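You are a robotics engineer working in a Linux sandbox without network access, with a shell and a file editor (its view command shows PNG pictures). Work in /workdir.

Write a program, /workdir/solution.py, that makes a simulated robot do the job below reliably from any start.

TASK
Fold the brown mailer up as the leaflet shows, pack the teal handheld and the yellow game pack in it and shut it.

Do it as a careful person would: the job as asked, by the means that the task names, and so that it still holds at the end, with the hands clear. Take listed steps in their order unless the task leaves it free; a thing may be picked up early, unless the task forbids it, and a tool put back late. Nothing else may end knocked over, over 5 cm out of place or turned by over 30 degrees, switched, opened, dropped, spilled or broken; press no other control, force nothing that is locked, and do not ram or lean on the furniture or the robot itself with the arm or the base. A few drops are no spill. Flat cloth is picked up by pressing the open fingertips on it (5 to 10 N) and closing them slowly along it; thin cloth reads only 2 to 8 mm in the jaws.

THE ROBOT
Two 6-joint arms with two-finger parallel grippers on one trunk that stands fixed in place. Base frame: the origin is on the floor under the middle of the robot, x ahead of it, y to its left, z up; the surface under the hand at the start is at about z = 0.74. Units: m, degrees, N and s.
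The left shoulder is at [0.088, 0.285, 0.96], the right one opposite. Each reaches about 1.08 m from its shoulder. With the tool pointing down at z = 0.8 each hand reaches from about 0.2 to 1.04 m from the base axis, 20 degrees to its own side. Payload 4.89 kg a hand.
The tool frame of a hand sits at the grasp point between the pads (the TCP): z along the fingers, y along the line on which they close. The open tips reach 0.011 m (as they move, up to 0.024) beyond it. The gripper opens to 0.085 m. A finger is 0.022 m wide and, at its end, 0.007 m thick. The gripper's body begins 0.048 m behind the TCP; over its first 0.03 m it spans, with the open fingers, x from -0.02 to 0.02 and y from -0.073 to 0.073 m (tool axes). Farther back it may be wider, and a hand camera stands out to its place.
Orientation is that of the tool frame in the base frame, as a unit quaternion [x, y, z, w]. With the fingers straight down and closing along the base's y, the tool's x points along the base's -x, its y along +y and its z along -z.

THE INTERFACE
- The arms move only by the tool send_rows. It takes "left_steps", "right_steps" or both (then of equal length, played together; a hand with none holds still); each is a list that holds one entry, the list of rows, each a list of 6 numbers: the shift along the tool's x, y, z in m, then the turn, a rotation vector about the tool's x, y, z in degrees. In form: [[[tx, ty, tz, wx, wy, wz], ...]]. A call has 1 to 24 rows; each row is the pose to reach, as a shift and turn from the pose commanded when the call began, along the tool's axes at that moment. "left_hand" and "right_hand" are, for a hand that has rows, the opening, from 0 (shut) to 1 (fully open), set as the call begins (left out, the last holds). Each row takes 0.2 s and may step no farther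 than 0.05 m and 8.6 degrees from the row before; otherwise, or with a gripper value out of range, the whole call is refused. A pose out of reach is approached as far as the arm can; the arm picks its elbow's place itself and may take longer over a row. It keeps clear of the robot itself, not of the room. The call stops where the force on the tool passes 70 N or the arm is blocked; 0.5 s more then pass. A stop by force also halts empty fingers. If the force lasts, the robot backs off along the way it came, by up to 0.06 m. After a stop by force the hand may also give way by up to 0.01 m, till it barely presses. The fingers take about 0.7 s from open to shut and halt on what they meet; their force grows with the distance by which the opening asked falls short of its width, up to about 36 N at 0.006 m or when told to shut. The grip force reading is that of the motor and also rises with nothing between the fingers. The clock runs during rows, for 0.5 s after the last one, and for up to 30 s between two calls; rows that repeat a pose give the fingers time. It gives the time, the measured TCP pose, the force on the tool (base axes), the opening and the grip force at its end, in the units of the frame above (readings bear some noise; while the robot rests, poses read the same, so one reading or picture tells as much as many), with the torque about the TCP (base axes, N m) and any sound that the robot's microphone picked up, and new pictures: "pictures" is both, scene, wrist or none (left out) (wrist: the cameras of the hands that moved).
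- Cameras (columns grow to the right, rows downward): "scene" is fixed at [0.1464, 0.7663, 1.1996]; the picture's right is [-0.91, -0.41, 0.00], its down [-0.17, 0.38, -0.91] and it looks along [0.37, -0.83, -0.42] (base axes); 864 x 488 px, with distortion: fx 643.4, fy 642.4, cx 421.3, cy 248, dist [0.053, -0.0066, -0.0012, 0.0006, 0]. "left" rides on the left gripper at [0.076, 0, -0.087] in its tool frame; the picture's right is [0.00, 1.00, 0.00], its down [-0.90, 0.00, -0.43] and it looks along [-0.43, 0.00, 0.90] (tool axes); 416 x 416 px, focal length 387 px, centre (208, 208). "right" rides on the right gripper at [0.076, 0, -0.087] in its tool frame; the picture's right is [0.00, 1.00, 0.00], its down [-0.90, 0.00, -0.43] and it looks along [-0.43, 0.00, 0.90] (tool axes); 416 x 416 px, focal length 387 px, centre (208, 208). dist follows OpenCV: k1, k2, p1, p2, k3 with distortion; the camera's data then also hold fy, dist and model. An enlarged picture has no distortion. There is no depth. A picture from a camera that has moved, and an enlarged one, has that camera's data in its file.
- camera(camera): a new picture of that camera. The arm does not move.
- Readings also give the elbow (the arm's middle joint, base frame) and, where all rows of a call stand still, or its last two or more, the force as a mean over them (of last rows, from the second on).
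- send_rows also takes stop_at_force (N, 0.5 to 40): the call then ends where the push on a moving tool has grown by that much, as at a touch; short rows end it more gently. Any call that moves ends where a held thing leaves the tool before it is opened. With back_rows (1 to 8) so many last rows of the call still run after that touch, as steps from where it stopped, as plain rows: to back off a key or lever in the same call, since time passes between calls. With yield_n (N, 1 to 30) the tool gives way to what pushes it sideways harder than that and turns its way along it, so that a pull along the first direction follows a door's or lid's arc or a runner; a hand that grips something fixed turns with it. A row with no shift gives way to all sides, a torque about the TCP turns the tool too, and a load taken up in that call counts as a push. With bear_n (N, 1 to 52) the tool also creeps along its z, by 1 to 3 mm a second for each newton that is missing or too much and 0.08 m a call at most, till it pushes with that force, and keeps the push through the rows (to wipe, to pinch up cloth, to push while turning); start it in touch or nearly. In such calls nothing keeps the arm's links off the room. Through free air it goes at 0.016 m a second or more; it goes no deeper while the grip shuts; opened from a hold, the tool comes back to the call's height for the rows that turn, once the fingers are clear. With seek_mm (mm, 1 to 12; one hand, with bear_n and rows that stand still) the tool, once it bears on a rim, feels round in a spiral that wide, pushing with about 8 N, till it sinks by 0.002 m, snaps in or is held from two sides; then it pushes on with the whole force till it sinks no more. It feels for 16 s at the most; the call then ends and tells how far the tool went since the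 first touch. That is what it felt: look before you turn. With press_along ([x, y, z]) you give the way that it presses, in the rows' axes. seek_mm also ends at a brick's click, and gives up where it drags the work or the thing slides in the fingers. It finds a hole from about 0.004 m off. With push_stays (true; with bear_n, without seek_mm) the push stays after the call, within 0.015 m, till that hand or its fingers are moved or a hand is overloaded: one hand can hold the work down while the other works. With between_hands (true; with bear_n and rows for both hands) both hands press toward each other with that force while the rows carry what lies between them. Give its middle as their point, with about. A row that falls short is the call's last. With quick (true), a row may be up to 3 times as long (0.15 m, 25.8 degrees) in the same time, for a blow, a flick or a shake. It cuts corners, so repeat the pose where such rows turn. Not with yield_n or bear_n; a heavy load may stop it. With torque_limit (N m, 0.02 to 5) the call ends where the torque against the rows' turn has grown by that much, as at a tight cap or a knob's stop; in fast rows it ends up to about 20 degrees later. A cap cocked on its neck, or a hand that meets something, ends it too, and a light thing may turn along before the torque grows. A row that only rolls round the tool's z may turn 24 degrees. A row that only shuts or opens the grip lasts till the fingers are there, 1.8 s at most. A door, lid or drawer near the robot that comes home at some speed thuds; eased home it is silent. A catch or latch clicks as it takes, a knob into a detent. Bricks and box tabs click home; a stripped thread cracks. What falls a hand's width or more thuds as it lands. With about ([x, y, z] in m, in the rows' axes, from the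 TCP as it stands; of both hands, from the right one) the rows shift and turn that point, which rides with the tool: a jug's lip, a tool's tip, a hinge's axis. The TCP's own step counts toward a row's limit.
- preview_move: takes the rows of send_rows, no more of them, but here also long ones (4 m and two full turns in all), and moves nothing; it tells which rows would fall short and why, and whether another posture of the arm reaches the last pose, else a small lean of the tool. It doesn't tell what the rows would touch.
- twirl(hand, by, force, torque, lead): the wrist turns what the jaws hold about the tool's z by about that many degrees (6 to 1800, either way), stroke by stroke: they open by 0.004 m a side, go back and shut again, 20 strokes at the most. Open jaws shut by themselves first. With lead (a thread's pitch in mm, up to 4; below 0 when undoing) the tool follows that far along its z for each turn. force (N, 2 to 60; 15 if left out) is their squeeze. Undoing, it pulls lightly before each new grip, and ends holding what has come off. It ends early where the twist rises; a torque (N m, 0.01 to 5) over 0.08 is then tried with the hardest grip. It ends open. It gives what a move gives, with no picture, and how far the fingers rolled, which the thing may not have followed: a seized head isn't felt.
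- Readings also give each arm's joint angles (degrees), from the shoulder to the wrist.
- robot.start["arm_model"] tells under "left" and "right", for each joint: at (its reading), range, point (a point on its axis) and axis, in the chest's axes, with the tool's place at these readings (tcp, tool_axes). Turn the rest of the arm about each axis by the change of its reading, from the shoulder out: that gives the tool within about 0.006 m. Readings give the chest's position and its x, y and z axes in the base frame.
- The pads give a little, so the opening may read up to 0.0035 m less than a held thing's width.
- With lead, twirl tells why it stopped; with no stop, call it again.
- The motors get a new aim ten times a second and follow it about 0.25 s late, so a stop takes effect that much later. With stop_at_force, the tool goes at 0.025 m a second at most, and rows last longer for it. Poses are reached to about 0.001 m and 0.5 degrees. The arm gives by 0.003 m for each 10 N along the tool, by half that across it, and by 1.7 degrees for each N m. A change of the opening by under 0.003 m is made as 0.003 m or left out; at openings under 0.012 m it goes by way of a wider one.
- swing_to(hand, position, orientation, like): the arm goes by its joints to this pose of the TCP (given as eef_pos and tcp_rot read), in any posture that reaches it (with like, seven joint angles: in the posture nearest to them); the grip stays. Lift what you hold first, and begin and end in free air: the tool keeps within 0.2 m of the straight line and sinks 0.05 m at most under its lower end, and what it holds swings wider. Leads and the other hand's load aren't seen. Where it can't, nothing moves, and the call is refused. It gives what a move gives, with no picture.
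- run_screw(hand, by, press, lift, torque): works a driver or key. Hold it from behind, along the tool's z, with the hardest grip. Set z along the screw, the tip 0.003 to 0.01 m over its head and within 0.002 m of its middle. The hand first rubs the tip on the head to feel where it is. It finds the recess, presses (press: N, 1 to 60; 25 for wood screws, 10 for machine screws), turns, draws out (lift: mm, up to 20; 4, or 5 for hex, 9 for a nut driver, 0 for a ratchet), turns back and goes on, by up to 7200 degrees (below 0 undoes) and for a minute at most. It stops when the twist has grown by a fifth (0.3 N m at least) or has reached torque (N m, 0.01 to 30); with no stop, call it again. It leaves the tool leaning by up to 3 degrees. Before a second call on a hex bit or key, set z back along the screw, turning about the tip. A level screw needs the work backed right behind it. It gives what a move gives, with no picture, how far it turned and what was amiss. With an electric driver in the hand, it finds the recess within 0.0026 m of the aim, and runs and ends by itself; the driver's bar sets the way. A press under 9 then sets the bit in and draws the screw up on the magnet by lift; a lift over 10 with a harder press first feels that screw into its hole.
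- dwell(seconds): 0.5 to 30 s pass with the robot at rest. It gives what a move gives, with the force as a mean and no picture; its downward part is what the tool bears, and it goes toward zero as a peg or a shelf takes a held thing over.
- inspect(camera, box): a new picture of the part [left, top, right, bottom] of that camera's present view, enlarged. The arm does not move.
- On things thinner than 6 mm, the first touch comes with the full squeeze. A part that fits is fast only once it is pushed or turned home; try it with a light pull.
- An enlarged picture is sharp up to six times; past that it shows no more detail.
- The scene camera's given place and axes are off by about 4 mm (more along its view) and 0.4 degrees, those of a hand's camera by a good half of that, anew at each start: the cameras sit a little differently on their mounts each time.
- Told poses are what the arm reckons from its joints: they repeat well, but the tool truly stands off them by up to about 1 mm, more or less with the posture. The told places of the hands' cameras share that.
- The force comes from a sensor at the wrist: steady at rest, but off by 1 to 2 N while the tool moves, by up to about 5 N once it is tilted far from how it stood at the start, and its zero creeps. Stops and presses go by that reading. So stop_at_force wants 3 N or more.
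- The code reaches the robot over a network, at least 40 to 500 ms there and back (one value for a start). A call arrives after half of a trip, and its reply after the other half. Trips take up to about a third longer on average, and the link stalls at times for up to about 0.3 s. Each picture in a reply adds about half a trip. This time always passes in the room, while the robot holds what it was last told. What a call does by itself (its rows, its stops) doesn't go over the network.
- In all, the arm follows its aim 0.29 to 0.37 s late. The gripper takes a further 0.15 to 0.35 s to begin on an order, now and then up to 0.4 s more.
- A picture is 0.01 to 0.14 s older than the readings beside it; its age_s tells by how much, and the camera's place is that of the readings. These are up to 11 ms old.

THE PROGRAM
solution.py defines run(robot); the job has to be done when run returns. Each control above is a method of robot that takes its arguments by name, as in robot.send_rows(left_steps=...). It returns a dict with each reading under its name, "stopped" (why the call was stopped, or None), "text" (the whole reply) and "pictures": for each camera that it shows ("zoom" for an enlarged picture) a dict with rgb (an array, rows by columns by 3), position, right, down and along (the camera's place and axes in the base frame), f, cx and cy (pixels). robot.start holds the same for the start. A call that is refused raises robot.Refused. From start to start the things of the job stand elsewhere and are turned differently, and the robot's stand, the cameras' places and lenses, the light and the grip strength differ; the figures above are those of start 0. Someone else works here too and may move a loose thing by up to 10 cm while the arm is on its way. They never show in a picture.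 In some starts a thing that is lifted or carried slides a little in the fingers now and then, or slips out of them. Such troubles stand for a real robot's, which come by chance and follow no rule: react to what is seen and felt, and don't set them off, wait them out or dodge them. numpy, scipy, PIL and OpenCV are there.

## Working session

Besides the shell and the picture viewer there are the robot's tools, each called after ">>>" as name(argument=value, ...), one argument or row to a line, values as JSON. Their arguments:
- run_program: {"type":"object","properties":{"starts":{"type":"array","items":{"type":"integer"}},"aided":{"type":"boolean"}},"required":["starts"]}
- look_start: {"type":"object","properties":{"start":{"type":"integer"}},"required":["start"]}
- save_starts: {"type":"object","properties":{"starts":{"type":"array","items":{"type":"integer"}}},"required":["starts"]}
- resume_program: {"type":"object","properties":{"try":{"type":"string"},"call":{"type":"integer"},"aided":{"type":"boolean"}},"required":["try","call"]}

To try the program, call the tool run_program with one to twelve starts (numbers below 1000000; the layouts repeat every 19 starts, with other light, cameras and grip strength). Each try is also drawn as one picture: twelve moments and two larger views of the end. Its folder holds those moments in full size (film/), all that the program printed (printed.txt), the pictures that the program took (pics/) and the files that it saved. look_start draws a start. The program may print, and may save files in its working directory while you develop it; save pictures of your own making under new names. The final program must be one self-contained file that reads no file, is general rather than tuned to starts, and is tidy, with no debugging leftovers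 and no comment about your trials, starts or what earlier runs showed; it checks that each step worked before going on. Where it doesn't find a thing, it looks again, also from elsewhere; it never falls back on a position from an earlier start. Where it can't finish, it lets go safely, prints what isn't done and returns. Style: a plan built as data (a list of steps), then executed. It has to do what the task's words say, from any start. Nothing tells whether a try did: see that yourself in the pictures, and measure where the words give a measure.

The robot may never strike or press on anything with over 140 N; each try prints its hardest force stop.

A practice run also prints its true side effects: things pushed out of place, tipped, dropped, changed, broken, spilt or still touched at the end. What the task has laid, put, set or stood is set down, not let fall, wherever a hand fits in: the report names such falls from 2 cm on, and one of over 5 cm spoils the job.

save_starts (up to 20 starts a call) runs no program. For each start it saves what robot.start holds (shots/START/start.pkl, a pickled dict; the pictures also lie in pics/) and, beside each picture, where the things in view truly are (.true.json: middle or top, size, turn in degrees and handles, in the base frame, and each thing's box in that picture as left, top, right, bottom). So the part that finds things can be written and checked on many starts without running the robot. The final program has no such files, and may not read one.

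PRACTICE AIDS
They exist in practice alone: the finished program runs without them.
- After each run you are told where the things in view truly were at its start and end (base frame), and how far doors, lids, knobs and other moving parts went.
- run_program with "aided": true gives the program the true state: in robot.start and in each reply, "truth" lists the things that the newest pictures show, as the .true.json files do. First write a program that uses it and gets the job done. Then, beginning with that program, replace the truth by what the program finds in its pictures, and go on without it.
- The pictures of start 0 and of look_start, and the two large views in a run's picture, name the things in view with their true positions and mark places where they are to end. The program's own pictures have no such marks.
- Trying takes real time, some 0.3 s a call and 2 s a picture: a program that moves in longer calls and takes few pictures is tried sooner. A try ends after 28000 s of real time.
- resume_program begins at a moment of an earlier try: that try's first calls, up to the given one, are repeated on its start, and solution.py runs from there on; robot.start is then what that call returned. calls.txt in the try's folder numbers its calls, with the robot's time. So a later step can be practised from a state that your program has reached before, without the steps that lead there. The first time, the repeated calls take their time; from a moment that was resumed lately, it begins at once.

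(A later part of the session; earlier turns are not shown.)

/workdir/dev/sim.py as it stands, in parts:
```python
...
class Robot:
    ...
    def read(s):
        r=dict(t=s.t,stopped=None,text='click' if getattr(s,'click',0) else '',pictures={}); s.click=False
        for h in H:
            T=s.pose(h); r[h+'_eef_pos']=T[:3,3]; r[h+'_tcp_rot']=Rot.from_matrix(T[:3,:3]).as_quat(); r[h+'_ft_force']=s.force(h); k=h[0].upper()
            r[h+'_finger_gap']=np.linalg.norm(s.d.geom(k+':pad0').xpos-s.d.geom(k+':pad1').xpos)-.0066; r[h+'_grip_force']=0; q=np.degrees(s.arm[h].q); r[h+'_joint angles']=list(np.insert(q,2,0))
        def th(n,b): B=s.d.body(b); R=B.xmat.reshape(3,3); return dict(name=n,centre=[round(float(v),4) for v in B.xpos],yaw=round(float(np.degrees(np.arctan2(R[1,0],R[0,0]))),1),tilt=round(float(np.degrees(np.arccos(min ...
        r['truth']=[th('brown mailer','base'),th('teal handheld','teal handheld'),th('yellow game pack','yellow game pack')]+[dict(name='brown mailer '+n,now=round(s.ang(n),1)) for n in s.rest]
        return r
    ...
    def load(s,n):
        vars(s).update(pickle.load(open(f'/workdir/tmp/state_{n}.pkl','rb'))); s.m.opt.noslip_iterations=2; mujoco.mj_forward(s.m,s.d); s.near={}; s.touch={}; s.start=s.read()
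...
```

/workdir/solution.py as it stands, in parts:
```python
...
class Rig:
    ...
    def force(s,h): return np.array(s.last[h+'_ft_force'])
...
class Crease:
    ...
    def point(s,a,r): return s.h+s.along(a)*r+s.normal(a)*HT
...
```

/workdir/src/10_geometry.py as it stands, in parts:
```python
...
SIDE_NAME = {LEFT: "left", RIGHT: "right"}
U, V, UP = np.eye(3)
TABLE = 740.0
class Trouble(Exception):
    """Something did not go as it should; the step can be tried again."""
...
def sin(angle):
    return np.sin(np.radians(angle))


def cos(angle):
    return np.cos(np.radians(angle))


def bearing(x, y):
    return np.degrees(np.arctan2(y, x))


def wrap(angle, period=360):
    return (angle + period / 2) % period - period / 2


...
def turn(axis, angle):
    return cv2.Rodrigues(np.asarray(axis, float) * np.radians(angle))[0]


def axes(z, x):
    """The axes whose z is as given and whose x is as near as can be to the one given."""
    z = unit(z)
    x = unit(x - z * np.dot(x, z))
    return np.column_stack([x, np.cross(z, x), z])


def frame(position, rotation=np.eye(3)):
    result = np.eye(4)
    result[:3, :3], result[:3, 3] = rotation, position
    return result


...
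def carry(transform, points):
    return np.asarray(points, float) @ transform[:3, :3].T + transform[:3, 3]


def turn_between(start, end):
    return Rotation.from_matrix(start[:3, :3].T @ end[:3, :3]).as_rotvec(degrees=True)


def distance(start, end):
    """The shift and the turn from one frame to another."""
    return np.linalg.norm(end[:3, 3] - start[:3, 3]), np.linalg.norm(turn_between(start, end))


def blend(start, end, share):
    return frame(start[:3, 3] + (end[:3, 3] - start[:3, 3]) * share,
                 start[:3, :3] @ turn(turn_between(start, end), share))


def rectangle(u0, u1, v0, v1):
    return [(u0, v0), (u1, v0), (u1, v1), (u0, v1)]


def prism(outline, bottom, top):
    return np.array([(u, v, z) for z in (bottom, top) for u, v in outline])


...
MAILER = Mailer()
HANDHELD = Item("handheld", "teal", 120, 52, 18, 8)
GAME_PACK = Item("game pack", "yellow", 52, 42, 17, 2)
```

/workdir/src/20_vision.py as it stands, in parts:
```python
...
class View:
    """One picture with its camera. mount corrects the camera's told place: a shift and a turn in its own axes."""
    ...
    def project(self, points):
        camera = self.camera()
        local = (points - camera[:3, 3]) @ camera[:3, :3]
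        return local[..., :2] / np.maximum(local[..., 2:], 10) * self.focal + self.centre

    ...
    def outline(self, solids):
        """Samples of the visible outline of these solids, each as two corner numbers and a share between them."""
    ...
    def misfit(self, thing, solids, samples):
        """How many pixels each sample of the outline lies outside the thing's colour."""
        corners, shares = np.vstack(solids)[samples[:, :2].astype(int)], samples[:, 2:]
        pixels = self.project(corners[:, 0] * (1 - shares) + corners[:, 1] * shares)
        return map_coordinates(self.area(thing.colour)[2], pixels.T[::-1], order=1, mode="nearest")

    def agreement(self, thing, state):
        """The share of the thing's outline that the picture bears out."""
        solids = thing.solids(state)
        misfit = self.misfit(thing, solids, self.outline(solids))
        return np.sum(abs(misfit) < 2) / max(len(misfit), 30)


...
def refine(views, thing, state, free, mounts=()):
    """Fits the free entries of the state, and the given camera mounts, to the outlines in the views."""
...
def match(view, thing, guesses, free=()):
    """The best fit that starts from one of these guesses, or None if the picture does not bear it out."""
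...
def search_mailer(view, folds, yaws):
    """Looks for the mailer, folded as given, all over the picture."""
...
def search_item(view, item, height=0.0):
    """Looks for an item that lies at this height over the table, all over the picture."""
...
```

View /workdir/tmp/v.png

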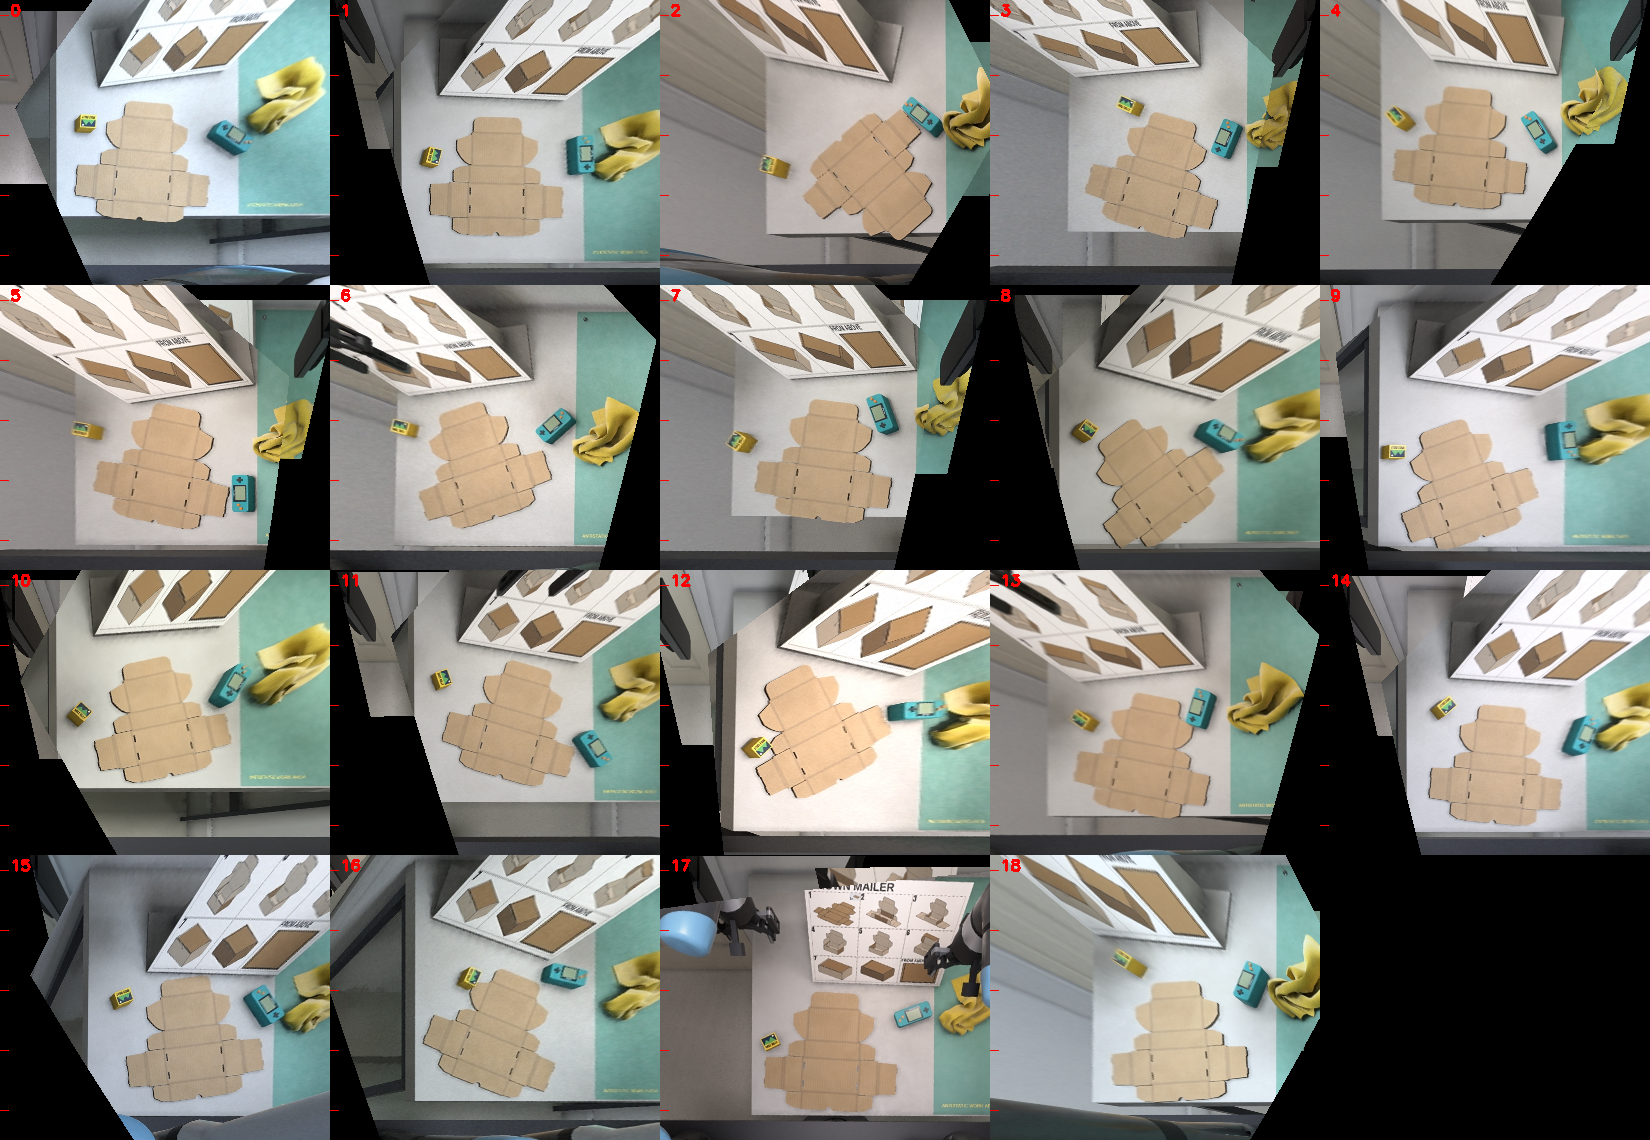

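View /workdir/runs/044_start4/film.png

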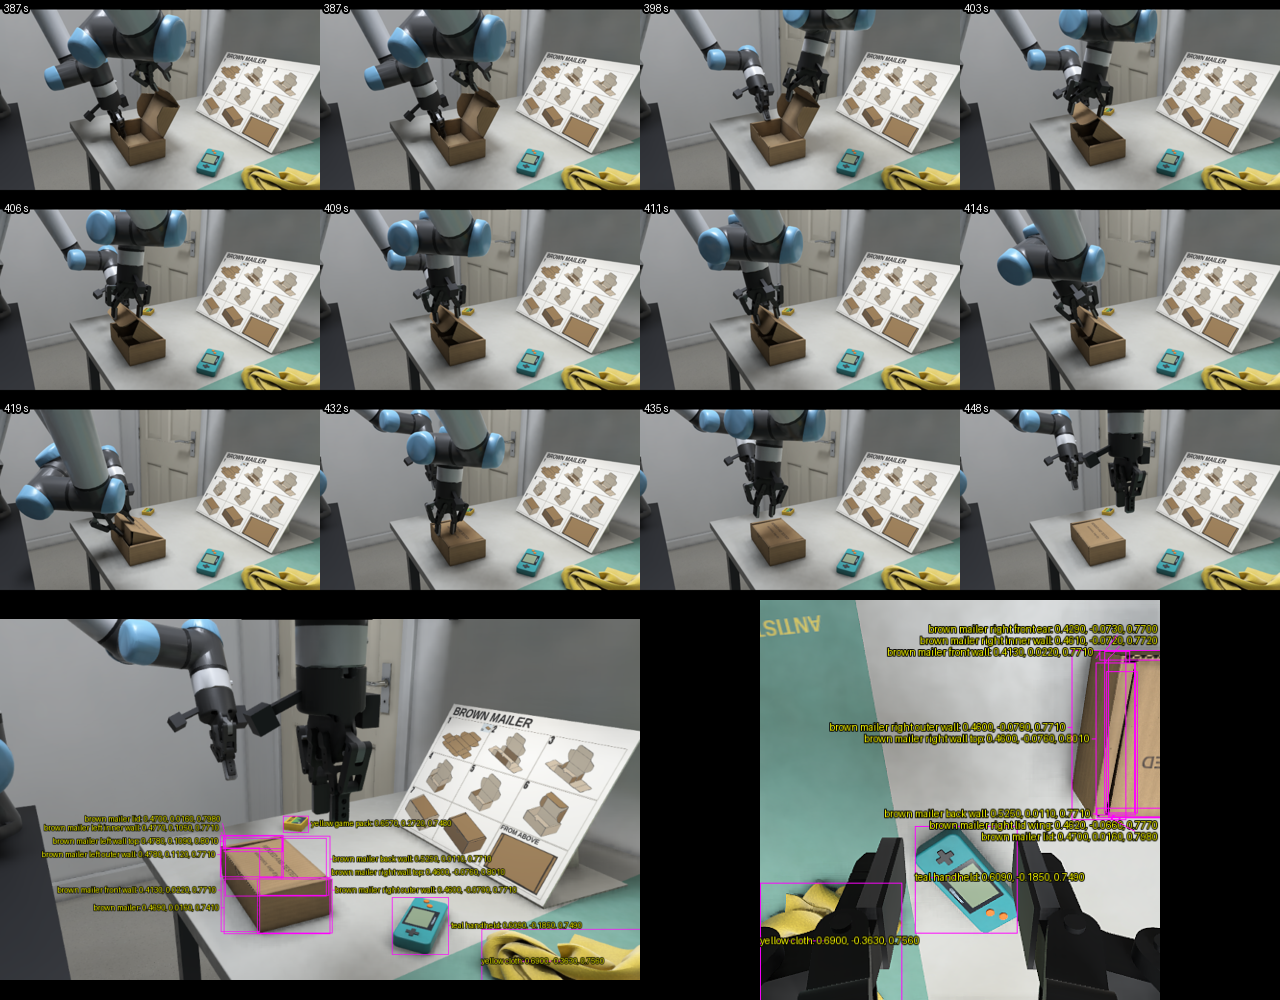

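```bash
cd /workdir && for d in 030 031 032 033 034 035 036 037 038 039 040 041 042; do echo "== $d $(tail -1 runs/${d}_start4/solution.py | cut -c1-230)"; grep -E "free|side done|^drag|^front|B2 c|side p1|^p1|^half" runs/${d}_start4/printed.txt | sed -E 's/L \[[^]]*\] R \[[^]]*\]//' | cut -c1-170; done 2>/dev/null | head -90
```

```text
== 030     g=Rig(robot); sync(g); hold_floor(g,'left'); ears(g,'right')
ear free t=151  | bw=74 fw=86 lbe=-8 lfe=-14 l=-17 rbe=84 rfe=-14 | [0.463, 0.019, 0.741] -95.0 0
ear free t=163  | bw=74 fw=79 lbe=-8 lfe=-14 l=-17 rbe=84 rfe=88 | [0.463, 0.019, 0.741] -95.0 0
== 031     g=Rig(robot); sync(g); hold_floor(g,'left',-25,30); side_up(g,'right'); side_in(g,'right')
side p1 t=177  | bw=74 fw=79 lbe=-8 lfe=-14 l=-17 rbe=84 rfe=88 riw=54 rwt=8 | [0.464, 0.019, 0.741] -95.0 0
free t=178  | bw=74 fw=79 lbe=-8 lfe=-14 l=-17 rbe=84 rfe=88 riw=25 | [0.464, 0.019, 0.741] -95.0 0
half t=183  | bw=74 fw=79 lbe=-8 lfe=-14 l=-17 rbe=84 rfe=88 riw=42 row=34 rwt=8 | [0.464, 0.019, 0.741] -95.0 0
side done t=200  | bw=77 fw=79 lbe=-8 lfe=-14 l=-17 rbe=84 rfe=88 riw=68 row=50 rwt=20 | [0.464, 0.019, 0.741] -95.0 0
== 032     g=Rig(robot); sync(g); g.only='riw row rwt bw fw rbe rfe'.split(); side_in(g,'right')
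== 033     g.move(grip={h:30},hold=3); g.move(right=pose([0,0,.09])@g.cmd[h]); rep(g,'side done',IV); g.look('right'); wait(g,5); rep(g,'later')
side done t=213  | bw=80 fw=81 rbe=84 rfe=87 riw=71 row=52 rwt=32 | [0.464, 0.018, 0.741] -95.0 0
== 034     g.move(grip={h:30},hold=3); g.move(right=pose([0,0,.09])@g.cmd[h]); rep(g,'side done',IV); g.look('right')
side done t=218  | bw=80 fw=82 rfe=87 riw=71 row=52 rwt=34 | [0.464, 0.018, 0.741] -95.0 0
== 035     g.move(grip={h:30},hold=3); g.move(right=pose([0,0,.09])@g.cmd[h]); rep(g,'side done',IV); g.look('right')
side done t=219  | bw=80 fw=82 rbe=84 rfe=87 riw=71 row=52 rwt=36 | [0.464, 0.018, 0.741] -95.0 0
== 036     g.move(grip={h:30},hold=3); g.move(right=pose([0,0,.09])@g.cmd[h]); rep(g,'side done',IV); g.look('right')
side done t=221  | bw=80 fw=83 rbe=84 rfe=88 riw=71 row=52 rwt=40 | [0.464, 0.018, 0.741] -95.0 0
== 037     g.move(grip={h:30},hold=3); g.move(right=pose([0,0,.09])@g.cmd[h]); rep(g,'side done',IV); g.look('right')
== 038     g.move(grip={h:30},hold=3); g.move(right=pose([0,0,.09])@g.cmd[h]); rep(g,'side done',IV); g.look('right')
== 039             print(h,x,y,prev(h,tip(g,[SIGN[h]*92,30,18],tool(0,-46))))
== 040     g.move(grip={h:30},hold=3); g.move(right=pose([0,0,.09])@g.cmd[h]); rep(g,'side done',IV); g.look('right')
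    g.move(grip={h:30},hold=3); g.move(right=pose([0,0,.09])@g.cmd[h]); rep(g,'side done',IV); g.look('right')
== 041     g=Rig(robot); sync(g); g.only='liw low lwt bw fw lbe lfe'.split(); side_out(g,'right'); go(g,'right',[220,-20,170],D,grip={'right':0}); unpress(g,'left'); go(g,'left',[[-60,-10,130],[-220,-20,150]],D); hold2(g,'right',5); ears
side done t=228  | bw=88 fw=88 lfe=-14 | [0.464, 0.018, 0.741] -95.0 0
ear free t=255  | bw=89 fw=88 lfe=-14 | [0.465, 0.018, 0.741] -95.0 0
ear free t=266  | bw=89 fw=89 lfe=91 | [0.465, 0.018, 0.741] -95.0 0
side p1 t=280  | bw=89 fw=89 lfe=91 liw=56 lwt=8 | [0.465, 0.018, 0.741] -95.0 0
free t=281  | bw=89 fw=89 lfe=91 liw=26 | [0.465, 0.018, 0.741] -95.0 0
half t=286  | bw=89 fw=89 lfe=91 liw=43 low=35 lwt=8 | [0.465, 0.018, 0.741] -95.0 0
side done t=312  | bw=89 fw=89 liw=87 low=90 lwt=92 | [0.467, 0.019, 0.741] -95.0 0
== 042     g=Rig(robot); sync(g); g.only='l tf llw rlw bw lwt rwt'.split(); go(g,'left',[-220,-20,170],D); unpress(g,'right'); go(g,'right',[[60,-20,130]],D); clamp(g,'right'); wing(g,'left'); unclamp(g,'right'); go(g,'right',[[220,-20,1
wing free t=339  | bw=89 lwt=92 l=-19 rwt=88 tf=8 | [0.467, 0.02, 0.741] -95.0 0
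wing free t=367  | bw=90 llw=95 lwt=92 rlw=96 rwt=87 | [0.468, 0.017, 0.741] -95.0 0
flap free t=387  | bw=90 llw=95 lwt=92 l=-31 rlw=96 rwt=86 tf=67 | [0.469, 0.017, 0.741] -95.0 0
```

```bash
cd /workdir && grep -h -E "click|heard|out of reach|STOPPED" runs/0[34]*/printed.txt | cut -c1-330 | sort | uniq | head -20; head -c 1500 runs/044_start4/calls.txt | tail -c 700; cat dev/rect.py
```

```text
    if h+' hand out of reach' in r['text']: print('SHORT',h,d,s.notes()); s.cmd[h]=s.measured(h); assert 'short by 0.0 m and 0.0' in r['text']
    if h+' hand out of reach' in r['text']: print('SHORT',h,d,s.notes()); s.cmd[h]=s.measured(h); raise RuntimeError('short')
 t=220.0 L p[-37.1  -1.8  25.4] f[-1.6 -3.9  6.6] g0.0 R p[92.4 11.  34.7] f[-2.2 -1.9  0.2] g9.6 ['heard: click, click', 'stops so far: 1, the hardest at 70 N']
0.0128 [92.1 10.8 33.7] ['heard: click, click']
SHORT right (np.float64(0.0015684387141358057), np.float64(0.9921633068803182)) ["right hand out of reach, approached as far as the arm can: row 1 (row 1: the arm can't take that pose from this posture; short by 0.0 m and 0.0 degrees)"]
SHORT right (np.float64(0.007622335600063862), np.float64(1.5246553179847748)) ["right hand out of reach, approached as far as the arm can: row 1 (row 1: the arm can't take that pose from this posture; short by 0.0 m and 3.0 degrees)"]
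STOPPED: stopped in row 2 (right hand): the force on the tool passed its limit at 70 N (the readings are from after the stop); the commanded pose is now the measured one rows 2 0
STOPPED: stopped in row 3 (right hand): the held thing left the tool; the commanded pose is now the measured one rows 3 0
['heard: click, click']
.7 s send_rows
45 78.4 s send_rows
46 83.1 s send_rows
47 83.1 s camera
48 86.2 s send_rows
49 87.0 s send_rows
50 91.1 s send_rows
51 92.0 s send_rows
52 93.7 s send_rows
53 93.8 s camera
54 97.0 s send_rows
55 97.1 s camera
56 100.4 s send_rows
57 107.0 s dwell
58 107.0 s camera
59 111.2 s send_rows
60 111.3 s camera
61 112.2 s send_rows
62 117.5 s send_rows
63 118.4 s send_rows
64 120.0 s send_rows
65 124.3 s send_rows
66 130.9 s dwell
67 130.9 s camera
68 134.1 s send_rows
69 134.1 s camera
70 135.1 s send_rows
71 135.1 s camera
72 136.2 s send_rows
73 137.3 s send_rows
74 139.0 s send_rows
75 144.5 s send_rows
76 149.1 s dwell
77 149.2 s camera
78 151.3 s send_rows
79 151.3 s camera
80 import json,numpy as np,cv2
def load(p):
    c=json.load(open(p+'.json')); c['rgb']=cv2.imread(p+'.png')[:,:,::-1].copy(); return c
def project(c,P):
    d=P-np.array(c['position']); z=d@np.array(c['along']); x=d@np.array(c['right'])/z; y=d@np.array(c['down'])/z
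    if 'dist' in c:
        k1,k2,p1,p2,k3=c['dist']; r=x*x+y*y; k=1+k1*r+k2*r*r+k3*r**3
        x,y=x*k+2*p1*x*y+p2*(r+2*x*x),y*k+p1*(r+2*y*y)+2*p2*x*y
    return np.stack([c['f']*x+c['cx']-0.5,c.get('fy',c['f'])*y+c['cy']-0.5],-1)
def rectify(c,cx,cy,yaw,u0,u1,v0,v1,s,z=0.743,grid=10):
    a=np.radians(yaw); U=np.array([np.cos(a),np.sin(a),0]); V=np.array([-U[1],U[0],0])
    u,v=np.meshgrid(np.arange(u0,u1,1/s),np.arange(v1,v0,-1/s))
    P=np.array([cx,cy,z])+u[...,None]*U/1000+v[...,None]*V/1000
    m=project(c,P).astype(np.float32); im=cv2.remap(c['rgb'],m[...,0],m[...,1],cv2.INTER_CUBIC)
    if grid:
        o=im.copy()
        for g in range(int(np.ceil(u0/grid))*grid,u1,grid):
            x=int(round((g-u0)*s)); cv2.line(o,(x,0),(x,o.shape[0]),(0,0,255),1); cv2.putText(im,str(g),(x+1,10),0,0.35,(255,0,0))
        for g in range(int(np.ceil(v0/grid))*grid,v1,grid):
            y=int(round((v1-g)*s)); cv2.line(o,(0,y),(o.shape[1],y),(0,0,255),1); cv2.putText(im,str(g),(0,y-1),0,0.35,(255,0,0))
        im=cv2.addWeighted(im,0.75,o,0.25,0)
    return im
```

```bash
cd /workdir && for d in 025 026 027 028 029; do echo "== $d"; grep -E "^(p1|free|p2|pinch|raised|drag|front|B2|F2)" runs/${d}_start4/printed.txt | sed -E 's/L \[[^]]*\] R \[[^]]*\]//' | cut -c1-150; done 2>/dev/null | tail -32; cat runs/042_start4/printed.txt | sed -E 's/L \[[^]]*\] R \[[^]]*\]//; s/lwt=[0-9]*//; s/rwt=[0-9]*//' | cut -c1-100
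```

```text
== 025
== 026
front t=83  | bw=45 fw=11 l=14 | [0.463, 0.019, 0.741] -95.0 0
B2 start t=94  | bw=45 fw=11 | [0.463, 0.019, 0.741] -95.0 0
B2 a t=98  | bw=60 fw=11 l=16 tf=9 | [0.463, 0.019, 0.742] -95.0 0
B2 b t=108  | bw=144 fw=11 lbe=-20 l=-37 rbe=-20 tf=9 | [0.462, 0.019, 0.741] -95.0 0
B2 c t=112  | bw=80 fw=11 lbe=-7 l=-17 rbe=-7 | [0.463, 0.019, 0.742] -95.0 0
== 027
front t=83  | bw=45 fw=3 l=14 | [0.463, 0.019, 0.741] -95.0 0
B2 start t=95  | bw=45 fw=3 | [0.463, 0.019, 0.741] -95.0 0
B2 a t=98  | bw=60 fw=3 l=16 tf=9 | [0.463, 0.019, 0.742] -95.0 0
B2 b t=108  | bw=144 fw=3 lbe=-21 l=-37 rbe=-21 tf=9 | [0.462, 0.019, 0.741] -95.0 0
B2 c t=112  | bw=80 fw=3 lbe=-8 l=-17 rbe=-8 | [0.462, 0.019, 0.742] -95.0 0
F2 t=133  | bw=80 fw=3 lbe=-8 l=-17 rbe=-8 | [0.463, 0.019, 0.741] -95.0 0
F2 free t=137  | bw=80 fw=3 lbe=-8 l=-17 rbe=-8 | [0.463, 0.019, 0.741] -95.0 0
== 028
front t=82  | bw=45 fw=8 l=14 | [0.462, 0.02, 0.741] -95.0 0
front t=83  | bw=45 fw=20 l=14 | [0.463, 0.019, 0.741] -95.0 0
front t=84  | bw=45 fw=33 l=14 | [0.463, 0.019, 0.741] -95.0 0
front t=85  | bw=45 fw=45 l=14 | [0.463, 0.019, 0.741] -95.0 0
== 029
front t=83  | bw=45 fw=48 l=14 | [0.463, 0.019, 0.741] -95.0 0
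B2 start t=94  | bw=45 fw=21 | [0.463, 0.019, 0.741] -95.0 0
B2 a t=97  | bw=59 fw=21 l=16 tf=9 | [0.463, 0.019, 0.742] -95.0 0
B2 b t=107  | bw=144 fw=21 lbe=-21 l=-38 rbe=-21 tf=9 | [0.462, 0.019, 0.741] -95.0 0
B2 c t=111  | bw=80 fw=21 lbe=-8 l=-17 rbe=-8 | [0.462, 0.019, 0.742] -95.0 0
F2 t=131  | bw=80 fw=148 lbe=-8 lfe=-32 l=-17 rbe=-8 rfe=-32 | [0.463, 0.019, 0.741] -95.0 0
F2 free t=134  | bw=80 fw=86 lbe=-8 lfe=-14 l=-17 rbe=-8 rfe=-14 | [0.463, 0.019, 0.741] -95.0 0
behind t=327  | bw=89  l=-17  tf=8 | [0.467, 0.019, 0.741] -95.0 0
wing 90 t=329  | bw=91  l=-9  tf=8 | [0.467, 0.02, 0.743] -95.0 1
wing t=336  | bw=89  l=-21  tf=8 | [0.467, 0.02, 0.741] -95.0 0
wing free t=339  | bw=89  l=-19  tf=8 | [0.467, 0.02, 0.741] -95.0 0
behind t=354  | bw=89 llw=95  l=-19  | [0.468, 0.018, 0.741] -95.0 0
wing 90 t=357  | bw=91  l=-9 rlw=89  | [0.467, 0.018, 0.743] -95.0 1
wing t=364  | bw=90 l=-21 rlw=164  | [0.468, 0.018, 0.741] -95.0 0
wing free t=367  | bw=90 llw=95  rlw=96  | [0.468, 0.017, 0.741] -95.0 0
astride t=373  | bw=90 llw=95  l=-18 rlw=96  tf=8 | [0.468, 0.017, 0.741] -95.0 0
pinch t=375  | bw=89 llw=95  l=-17 rlw=96  tf=17 | [0.469, 0.017, 0.742] -95.0 0
flap t=382  | bw=90 l=-57 rlw=96  tf=116 | [0.468, 0.017, 0.741] -95.0 0
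back t=384  | bw=90 llw=95  l=-33 rlw=96  tf=67 | [0.468, 0.017, 0.741] -95.0 0
flap free t=387  | bw=90 llw=95  l=-31 rlw=96  tf=67 | [0.469, 0.017, 0.741] -95.0 0
```

```bash
cd /workdir && cat > src/30_hands.py <<'E'
# ---------------------------------------------------------------------------------------------- the hands

OPEN = 85.0
PAD = 11.0              # half the width of a finger
FINGER = 5.5            # thickness of a fingertip
CAMERA = np.array([76.0, 0, -87])   # in the tool's frame
CAMERA_TILT = 25.4


def tip_length(opening):
    """How far the fingertips reach beyond the TCP; they swing on links of 57.5 mm."""
    return np.sqrt(57.5 ** 2 - (opening / 2 - 5.7) ** 2) - 33.6


def tool(to_u=0, to_v=0, camera=-V):
    """The axes of a hand that points down and leans by these angles toward u and v, its camera on the given side."""
    return axes(-UP - U * np.tan(np.radians(to_u)) - V * np.tan(np.radians(to_v)), camera)


def tip(point, rotation, opening=0.0, toward=None, depth=0.0):
    """The pose that puts the middle between the fingertips on a point.

    With toward, it is the tip of the finger on that side, this deep behind its pad.
    """
    across = 0 if toward is None else np.sign(toward @ rotation[:, 1]) * (opening / 2 + depth)
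    return frame(point - rotation @ (0, across, tip_length(opening)), rotation)


def tips(points, rotation, opening=0.0):
    return [tip(point, rotation, opening) for point in points]


def girth(direction, rotation):
    """How far the shut fingertips reach from their middle in this direction."""
    return PAD * abs(direction @ rotation[:, 0]) + FINGER * abs(direction @ rotation[:, 1])


class Rig:
    """The robot with its two hands and its newest readings."""

    def __init__(self, robot):
        self.robot, self.readings, self.clicks = robot, dict(robot.start), 0
        self.hands = {side: Hand(self, side) for side in SIDE_NAME}

    def call(self, control, **arguments):
        try:
            reply = getattr(self.robot, control)(**arguments)
        except self.robot.Refused as refusal:
            raise Trouble(f"the robot refused a move: {refusal}") from refusal
        self.readings.update(reply)
        self.clicks += sum(line.count("click") for line in reply["text"].split("\n") if line.startswith("heard"))
        return reply

    def wait(self, seconds):
        self.call("dwell", seconds=seconds)

    def view(self, camera, mount):
        picture = self.call("camera", camera=camera)["pictures"][camera]
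        return View(picture, mount, [part for hand in self.hands.values() for part in hand.solids()])


class Hand:
    """One arm. The poses and directions that it is given are in the frame `site`."""

    def __init__(self, rig, side):
        self.rig, self.side, self.name = rig, side, SIDE_NAME[side]
        self.site, self.aim, self.mount = np.eye(4), self.measured(), np.zeros(6)
        self.loaded = False

    def reading(self, what):
        return np.asarray(self.rig.readings[f"{self.name}_{what}"], float)

    def measured(self):
        return frame(1000 * self.reading("eef_pos"), Rotation.from_quat(self.reading("tcp_rot")).as_matrix())

    def pose(self):
        """The pose last asked for."""
        return np.linalg.inv(self.site) @ self.aim

    def fingertips(self):
        return carry(np.linalg.inv(self.site) @ self.measured(), (0, 0, tip_length(self.gap())))

    def gap(self):
        return 1000 * self.reading("finger_gap")

    def support(self):
        """The upward force on the tool."""
        return self.reading("ft_force")[2]

    def solids(self):
        """Convex parts that cover the gripper, its camera and the wrist."""
        half = self.gap() / 2
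        parts = [prism([(48 * cos(angle), 48 * sin(angle)) for angle in range(0, 360, 45)], -300, -60),
                 prism(rectangle(-60, 100, -22, 22), -125, -66)]
        for side in SIDE_NAME:
            end = prism(rectangle(-PAD, PAD, side * half, side * (half + 9)), -10, tip_length(self.gap()))
            parts.append(np.vstack([end, prism(rectangle(-20, 20, side * 8, side * 73), -75, -55)]))
        return [carry(self.measured(), part) for part in parts]

    def view(self):
        return self.rig.view(self.name, self.mount)

    def move(self, *poses, opening=None, stride=40, rest=0, **options):
        """Goes through these poses and stays for some rows. True if it ended at a touch that was asked for."""
        rows, last = [], self.aim
        for pose in [self.site @ pose for pose in poses] or [self.aim]:
            shift, angle = distance(last, pose)
            count = max(1, int(np.ceil(max(shift / stride, angle / 7.4))))
            rows += [blend(last, pose, (number + 1) / count) for number in range(count)]
            last = pose
        rows += [last] * rest
        if opening is not None:
            options[f"{self.name}_hand"] = float(np.clip(opening / OPEN, 0, 1))
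        for _ in range(len(rows) // 24 + 5):
            stopped = self.play(rows[:24], options)
            if not stopped:
                rows = rows[24:]
                if not rows:
                    return False
            elif "left the tool" in stopped and not self.loaded:    # only card that the fingers brushed
                rows = rows[np.argmin([sum(distance(self.aim, row)) for row in rows[:24]]):]
            elif "stop_at_force" in options and "left the tool" not in stopped:
                return True
            else:
                break
        raise Trouble(stopped)

    def play(self, rows, options):
        """Sends one call's rows and tells why they were stopped, if they were."""
        steps = [[*carry(np.linalg.inv(self.aim), row[:3, 3]) / 1000, *turn_between(self.aim, row)] for row in rows]
        reply = self.rig.call("send_rows", **{f"{self.name}_steps": [np.array(steps).tolist()]}, **options)
        short = f"{self.name} hand out of reach" in reply["text"]
        self.aim = self.measured() if reply["stopped"] or short else rows[-1]
        if short and not reply["stopped"] and max(distance(self.aim, rows[-1])) > 10:
            raise Trouble(f"the {self.name} hand can't reach so far")
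        return reply["stopped"]

    def travel(self, *poses, opening=None):
        """Goes through free air, rolling the way round that the wrist allows, and comes to rest."""
        def roll(pose):
            return wrap(self.side * bearing(-pose[0, 0], -pose[1, 0]) - 20)

        if abs(roll(self.site @ poses[0]) - roll(self.aim)) > 180:
            poses = (blend(self.pose(), poses[0], 0.5) @ frame(0, turn(UP, 180)), *poses)
        self.move(*poses, opening=opening, rest=1)
        self.aim = self.measured()

    def rise(self, height, **options):
        self.move(frame(height * UP) @ self.pose(), **options)

    def bear(self, force, way=-UP, rest=5, **options):
        """Creeps this way until it pushes with this force."""
        self.move(rest=rest, bear_n=force, press_along=(way @ self.pose()[:3, :3]).tolist(), **options)


E
cat > src/40_job.py <<'E'
# ---------------------------------------------------------------------------------------------- what is known

# Places of a hand's camera: ahead of, beside and over what it looks at, then the hand's roll and the camera's tilt.
OVERVIEWS = [(-20, 160, 470, 0, 12), (60, 230, 400, 100, 32), (-170, 190, 370, 48, 44)]
MAILER_VIEWS = [(-170, 190, 370, 48, 44), (-40, 250, 380, 85, 40), (-120, 120, 470, 30, 25)]
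ITEMS = (HANDHELD, GAME_PACK)
FARTHEST_EYE = 540      # beyond this, a hand that looks from high up would meet the shelf


class Job:
    """Where the things are, as last seen."""

    def __init__(self, robot):
        self.rig = Rig(robot)
        self.hands = self.rig.hands
        self.mailer, self.items = None, {}

    def stand(self, hand, thing, station):
        """Brings a hand's camera to a place from which it sees a thing."""
        ahead, beside, over, roll, tilt = station
        rotation = turn(UP, hand.side * roll) @ tool(CAMERA_TILT - tilt, 0, -U)
        eye = (np.clip(thing["x"] + ahead, 200, FARTHEST_EYE - max(over - 400, 0)),
               np.clip(thing["y"] - hand.side * beside, -330, 330), TABLE + over)
        site, hand.site = hand.site, np.eye(4)
        hand.travel(frame(eye - rotation @ CAMERA, rotation), opening=OPEN)
        hand.site = site


def survey(job):
    scene = job.rig.view("scene", np.zeros(6))
    job.mailer = search_mailer(scene, MAILER.flat, range(0, 360, 15))
    job.views = []
    for hand in job.hands.values():
        for station in OVERVIEWS:
            job.stand(hand, job.mailer, station)
            job.views.append(hand.view())

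E
cat > dev/debug.py <<'E'


# ================= DEBUG =================
import pickle, time
np.set_printoptions(precision=1, suppress=True, linewidth=200)
TRUTH = {}
_call = Rig.call
def note_truth(reply):
    t = reply.get("truth")
    if t:
        if isinstance(t, dict): t = t.get("things", t)
        for x in t: TRUTH[x["name"]] = x
def call(self, control, **k):
    r = _call(self, control, **k); note_truth(r); return r
Rig.call = call
SHOTS = []
_init = View.__init__
def init(self, picture, mount, occluders):
    _init(self, picture, mount, occluders); self.number = len(SHOTS)
    SHOTS.append(dict(picture=picture, mount=mount.copy(), occluders=occluders, truth={k: {a: b for a, b in v.items() if a in ("centre", "yaw", "now", "tilt")} for k, v in TRUTH.items()}))
View.__init__ = init
def dump():
    for s in SHOTS:
        s["picture"] = dict(s["picture"]); s["picture"]["rgb"] = cv2.imencode(".png", np.ascontiguousarray(s["picture"]["rgb"]))[1].tobytes()
    pickle.dump(SHOTS, open("shots.pkl", "wb"))
E
cat src/10_geometry.py src/20_vision.py <(echo) src/30_hands.py src/40_job.py dev/debug.py - > solution.py <<'E'
_play=Hand.play
def play(self,rows,options):
    r=_play(self,rows,options); print(self.name,len(rows),'%.2f %.2f'%distance(rows[-1],self.measured()),end=' | '); return r
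Hand.play=play
def run(robot):
    note_truth(robot.start); job=Job(robot)
    try: survey(job)
    finally: dump()
E
python3 -m py_compile solution.py
```

```text
(no output)
```

>>> run_program(
  starts=[0,2],
  aided=true,
)

```text
start 0: the program ran to its end; ended at 17 s after 13 calls; force stops 0; side effects: none; picture: runs/045_start0/film.png
truly, at the start (base frame, m): brown mailer middle [0.431, 0.077, 0.741], turned -95.0 degrees; teal handheld middle [0.582, -0.201, 0.749], turned -124.0 degrees; brown mailer inside top [0.435, 0.076, 0.743], turned -95.0 degrees; yellow game pack middle [0.631, 0.272, 0.748], turned 87.0 degrees; brown mailer right back ear middle [0.505, -0.048, 0.741], turned to 0.0 degrees (shut 90.0, open 0.0); brown mailer right lid wing middle [0.592, -0.045, 0.741], turned to 0.0 degrees (shut 90.0, open 0.0); brown mailer right inner wall middle [0.414, -0.113, 0.741], turned to 0.0 degrees (shut 90.0, open 0.0); brown mailer right wall top middle [0.417, -0.081, 0.741], turned to 0.0 degrees (shut 90.0, open 0.0); brown mailer right outer wall middle [0.42, -0.048, 0.741], turned to -0.0 degrees (shut 90.0, open 0.0); brown mailer lid middle [0.601, 0.061, 0.741], turned to -0.0 degrees (shut 90.0, open 0.0); brown mailer back wall middle [0.517, 0.069, 0.741], turned to -0.0 degrees (shut 90.0, open 0.0); brown mailer left inner wall middle [0.448, 0.267, 0.741], turned to 0.0 degrees (shut 90.0, open 0.0); brown mailer tuck flap middle [0.681, 0.054, 0.741], turned to -0.0 degrees (shut 90.0, open 0.0); brown mailer right front ear middle [0.336, -0.032, 0.741], turned to -0.0 degrees (shut 90.0, open 0.0); brown mailer left wall top middle [0.445, 0.235, 0.741], turned to 0.0 degrees (shut 90.0, open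 0.0); brown mailer left back ear middle [0.526, 0.186, 0.741], turned to 0.0 degrees (shut 90.0, open 0.0)
truly, at the end (base frame, m): brown mailer middle [0.431, 0.077, 0.741], turned -95.0 degrees; teal handheld middle [0.582, -0.201, 0.749], turned -124.0 degrees; brown mailer inside top [0.435, 0.076, 0.743], turned -95.0 degrees; yellow game pack middle [0.631, 0.272, 0.748], turned 87.0 degrees; brown mailer right front ear middle [0.336, -0.032, 0.741], turned to -0.0 degrees (shut 90.0, open 0.0); brown mailer left front ear middle [0.357, 0.201, 0.741], turned to -0.0 degrees (shut 90.0, open 0.0); brown mailer right outer wall middle [0.42, -0.048, 0.741], turned to -0.0 degrees (shut 90.0, open 0.0); brown mailer right wall top middle [0.417, -0.081, 0.741], turned to 0.0 degrees (shut 90.0, open 0.0); brown mailer front wall middle [0.346, 0.085, 0.741], turned to -0.0 degrees (shut 90.0, open 0.0); brown mailer left outer wall middle [0.442, 0.202, 0.741], turned to -0.0 degrees (shut 90.0, open 0.0); brown mailer right inner wall middle [0.414, -0.113, 0.741], turned to 0.0 degrees (shut 90.0, open 0.0); brown mailer left wall top middle [0.445, 0.235, 0.741], turned to 0.0 degrees (shut 90.0, open 0.0); brown mailer left inner wall middle [0.448, 0.267, 0.741], turned to 0.0 degrees (shut 90.0, open 0.0); brown mailer right back ear middle [0.505, -0.048, 0.741], turned to 0.0 degrees (shut 90.0, open 0.0); brown mailer left back ear middle [0.526, 0.186, 0.741], turned to 0.0 degrees (shut 90.0, open 0.0); brown mailer back wall middle [0.517, 0.069, 0.741], turned to -0.0 degrees (shut 90.0, open 0.0)
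truly, parts that move: brown mailer right back ear turns from 90 (shut) to 0 (open) degrees: 0 at the start, 0 to 0 on the way, 0 at the end; brown mailer right lid wing turns from 90 (shut) to 0 (open) degrees: 0 at the start, 0 to 0 on the way, 0 at the end; brown mailer right inner wall turns from 90 (shut) to 0 (open) degrees: 0 at the start, 0 to 0 on the way, 0 at the end; brown mailer right wall top turns from 90 (shut) to 0 (open) degrees: 0 at the start, 0 to 0 on the way, 0 at the end; brown mailer right outer wall turns from 90 (shut) to 0 (open) degrees: -0 at the start, -0 to -0 on the way, -0 at the end; brown mailer lid turns from 90 (shut) to 0 (open) degrees: -0 at the start, -0 to -0 on the way, -0 at the end; brown mailer back wall turns from 90 (shut) to 0 (open) degrees: -0 at the start, -0 to -0 on the way, -0 at the end; brown mailer left inner wall turns from 90 (shut) to 0 (open) degrees: 0 at the start, 0 to 0 on the way, 0 at the end
left 6 0.67 0.12 | left 15 0.94 0.23 | left 9 1.10 0.08 | right 5 0.16 0.30 | right 15 0.53 0.35 | right 9 1.30 0.18 |

start 2: the program ran to its end; ended at 18 s after 13 calls; force stops 0; side effects: none; picture: runs/045_start2/film.png
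truly, at the start (base frame, m): brown mailer middle [0.509, -0.121, 0.741], turned 131.0 degrees; teal handheld middle [0.65, -0.34, 0.749], turned 50.0 degrees; brown mailer inside top [0.506, -0.123, 0.743], turned 131.0 degrees; yellow game pack middle [0.494, 0.152, 0.748], turned -14.0 degrees; brown mailer left lid wing middle [0.449, -0.313, 0.741], turned to 0.0 degrees (shut 90.0, open 0.0); brown mailer left back ear middle [0.522, -0.265, 0.741], turned to 0.0 degrees (shut 90.0, open 0.0); brown mailer left inner wall middle [0.634, -0.265, 0.741], turned to 0.0 degrees (shut 90.0, open 0.0); brown mailer left wall top middle [0.613, -0.24, 0.741], turned to 0.0 degrees (shut 90.0, open 0.0); brown mailer lid middle [0.38, -0.232, 0.741], turned to -0.0 degrees (shut 90.0, open 0.0); yellow cloth middle [0.64, -0.513, 0.756], its own corners [[0.615, -0.445, 0.741], [0.564, -0.528, 0.741], [0.694, -0.633, 0.741], [0.734, -0.455, 0.741]], 34% lying open; brown mailer left outer wall middle [0.591, -0.215, 0.741], turned to -0.0 degrees (shut 90.0, open 0.0); brown mailer tuck flap middle [0.319, -0.285, 0.741], turned to -0.0 degrees (shut 90.0, open 0.0); brown mailer back wall middle [0.444, -0.177, 0.741], turned to -0.0 degrees (shut 90.0, open 0.0); brown mailer right front ear middle [0.496, 0.024, 0.741], turned to -0.0 degrees (shut 90.0, open 0.0); brown mailer left front ear middle [0.65, -0.154, 0.741], turned to -0.0 degrees (shut 90.0, open 0.0); brown mailer front wall middle [0.573, -0.064, 0.741], turned to 0.0 degrees (shut 90.0, open 0.0)
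truly, at the end (base frame, m): brown mailer middle [0.509, -0.121, 0.741], turned 131.0 degrees; teal handheld middle [0.65, -0.34, 0.749], turned 50.0 degrees; brown mailer inside top [0.506, -0.123, 0.743], turned 131.0 degrees; yellow game pack middle [0.494, 0.152, 0.748], turned -14.0 degrees; brown mailer right wall top middle [0.405, -0.001, 0.741], turned to 0.0 degrees (shut 90.0, open 0.0); brown mailer lid middle [0.38, -0.232, 0.741], turned to -0.0 degrees (shut 90.0, open 0.0); brown mailer right outer wall middle [0.426, -0.026, 0.741], turned to -0.0 degrees (shut 90.0, open 0.0); brown mailer right inner wall middle [0.384, 0.023, 0.741], turned to 0.0 degrees (shut 90.0, open 0.0); brown mailer back wall middle [0.444, -0.177, 0.741], turned to -0.0 degrees (shut 90.0, open 0.0); brown mailer right back ear middle [0.368, -0.087, 0.741], turned to 0.0 degrees (shut 90.0, open 0.0); brown mailer left lid wing middle [0.449, -0.313, 0.741], turned to 0.0 degrees (shut 90.0, open 0.0); brown mailer tuck flap middle [0.319, -0.285, 0.741], turned to -0.0 degrees (shut 90.0, open 0.0); brown mailer right front ear middle [0.496, 0.024, 0.741], turned to -0.0 degrees (shut 90.0, open 0.0); brown mailer left back ear middle [0.522, -0.265, 0.741], turned to 0.0 degrees (shut 90.0, open 0.0); brown mailer right lid wing middle [0.31, -0.153, 0.741], turned to 0.0 degrees (shut 90.0, open 0.0); brown mailer front wall middle [0.573, -0.064, 0.741], turned to 0.0 degrees (shut 90.0, open 0.0)
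truly, parts that move: brown mailer left lid wing turns from 90 (shut) to 0 (open) degrees: 0 at the start, 0 to 0 on the way, 0 at the end; brown mailer left back ear turns from 90 (shut) to 0 (open) degrees: 0 at the start, 0 to 0 on the way, 0 at the end; brown mailer left inner wall turns from 90 (shut) to 0 (open) degrees: 0 at the start, 0 to 0 on the way, 0 at the end; brown mailer left wall top turns from 90 (shut) to 0 (open) degrees: 0 at the start, 0 to 0 on the way, 0 at the end; brown mailer lid turns from 90 (shut) to 0 (open) degrees: -0 at the start, -0 to -0 on the way, -0 at the end; brown mailer left outer wall turns from 90 (shut) to 0 (open) degrees: -0 at the start, -0 to -0 on the way, -0 at the end; brown mailer tuck flap turns from 90 (shut) to 0 (open) degrees: -0 at the start, -0 to -0 on the way, -0 at the end; brown mailer back wall turns from 90 (shut) to 0 (open) degrees: -0 at the start, -0 to -0 on the way, -0 at the end
left 5 0.37 0.14 | left 15 0.40 0.23 | left 9 0.24 0.17 | right 5 0.63 0.18 | right 15 0.29 0.18 | right 9 0.10 0.33 |
```

```bash
cd /workdir && ls runs/045_start0 && cat > dev/off.py <<'E'
"""Offline replay helpers."""
import sys,pickle,glob,time; sys.path.insert(0,'/workdir/dev')
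exec(''.join(open(f).read()+'\n' for f in sorted(glob.glob('/workdir/src/*.py'))))
np.set_printoptions(precision=2,suppress=True,linewidth=200)
def shots(run):
    S=pickle.load(open(glob.glob(f'/workdir/runs/{run}/shots.pkl')[0],'rb'))
    for s in S: s['picture']['rgb']=cv2.imdecode(np.frombuffer(s['picture']['rgb'],np.uint8),1)
    return S
def overlay(view,things,scale=1):
    im=np.ascontiguousarray((np.clip(cv2.resize(view.rgb,None,fx=scale,fy=scale,interpolation=cv2.INTER_CUBIC),0,1)*255).astype(np.uint8)[:,:,::-1])
    h=cv2.resize(view.hidden,None,fx=scale,fy=scale,interpolation=cv2.INTER_NEAREST)>0; im[h]=im[h]*.7+np.array([60,0,60])
    for th,st in things:
        if not st: continue
        so=th.solids(st); sm=view.outline(so); mf=view.misfit(th,so,sm); c=np.vstack(so)[sm[:,:2].astype(int)]; px=view.project(c[:,0]*(1-sm[:,2:])+c[:,1]*sm[:,2:])
        for p,m in zip(px,mf): cv2.circle(im,tuple(int(v) for v in ((p+.5)*scale-.5)*4),5,(0,200,0) if abs(m)<.7 else (0,0,255) if m>0 else (255,0,0),-1,shift=2)
    return im
def err(st,t,per=360): return 'none' if not st else '%5.1f %5.1f %5.1f'%(st['x']-t['centre'][0]*1e3,st['y']-t['centre'][1]*1e3,wrap(st['yaw']-t['yaw'],per))
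def sheet(ims,cols,out='/workdir/tmp/v.png'):
    h=max(i.shape[0] for i in ims); w=max(i.shape[1] for i in ims); ims=[np.pad(i,((0,h-i.shape[0]),(0,w-i.shape[1]),(0,0))) for i in ims]; ims+=[ims[0]*0]*(-len(ims)%cols)
    cv2.imwrite(out,np.vstack([np.hstack(ims[i:i+cols]) for i in range(0,len(ims),cols)]))
E
cat > tmp/t.py <<'E'
exec(open('/workdir/dev/off.py').read())
ims=[]
for run in ('045_start0','045_start2'):
    S=shots(run); T=S[-1]['truth']; M=[np.zeros(6),np.zeros(6)]
    sc=View(S[0]['picture'],np.zeros(6),[]); m=search_mailer(sc,MAILER.flat,range(0,360,15)); print(T['brown mailer'])
    vs=[View(s['picture'],M[i//3],s['occluders']) for i,s in enumerate(S[1:])]
    for v in vs: print('  single',err(match(v,MAILER,[m]),T['brown mailer']))
    t0=time.time(); m=refine(vs,MAILER,m,PLACE,M); print('joint',err(m,T['brown mailer']),M,time.time()-t0)
    for v in vs:
        a,b=search_item(v,HANDHELD),search_item(v,GAME_PACK)
        print('  single',err(match(v,MAILER,[m]),T['brown mailer']),'%.2f'%v.agreement(MAILER,m),'|',err(a,T['teal handheld'],180),'|',err(b,T['yellow game pack'],180)); ims.append(overlay(v,[(MAILER,m),(HANDHELD,a),(GAME_PACK,b)]))
sheet(ims,3)
E
python3 tmp/t.py
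```

```text
calls.txt
film
film.png
pics
printed.txt
shots.pkl
solution.py
{'centre': [0.431, 0.077, 0.741], 'yaw': -95.0, 'tilt': 0}
  single   3.7   1.8  -0.4
  single   1.6  -5.8  -0.2
  single   5.3  -2.0  -0.3
  single  -3.6  -2.1  -0.1
  single   2.2  -3.2  -0.5
  single  -2.3  -4.2  -0.4
joint  -0.1  -0.5  -0.1 [array([-2.98, -3.49, -0.22,  0.11,  0.08, -0.14]), array([ 1.43,  1.41,  4.05, -0.15,  0.01, -0.29])] 0.286876916885376
  single  -0.3  -0.7  -0.2 0.98 | none |  -0.6  -0.2  -0.2
  single   0.1  -0.7  -0.1 0.96 | none | none
  single  -0.1  -0.6   0.0 0.96 |   0.8  -2.1  -0.3 | none
  single  -0.2  -0.7   0.0 0.96 |  -0.2  -1.3   3.4 | none
  single   0.3  -0.1  -0.1 0.88 | none | none
  single  -0.3  -0.5  -0.3 0.98 | none |   0.5   0.7  -2.0
{'centre': [0.509, -0.121, 0.741], 'yaw': 131.0, 'tilt': 0}
  single  -0.5  -0.2   0.1
  single  -2.9   1.7   0.1
  single  -1.8   0.5   0.2
  single  -2.7   0.8  -0.3
  single  -2.2  -1.4  -0.3
  single  -4.1  -0.7  -0.3
joint  -1.7   0.3  -0.3 [array([ 0.12, -0.32,  4.36,  0.13,  0.02,  0.26]), array([ 0.67,  1.37,  2.5 ,  0.  , -0.17, -0.13])] 0.30673718452453613
  single  -1.6  -0.0  -0.3 0.97 | none |   0.0  -0.1  -0.4
  single  -1.8   0.8  -0.2 0.95 | none | none
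  single  -1.4  -0.1  -0.2 0.98 |  -0.2  -3.9  -0.3 | none
  single  -1.7  -0.2  -0.3 0.95 |  -1.1  -1.2  -0.7 | none
  single  -2.1   0.7  -0.3 0.95 | none |  -1.5   0.4  -0.9
  single  -2.0   0.3  -0.2 0.99 | none |  -1.0  -1.1  -0.1
```

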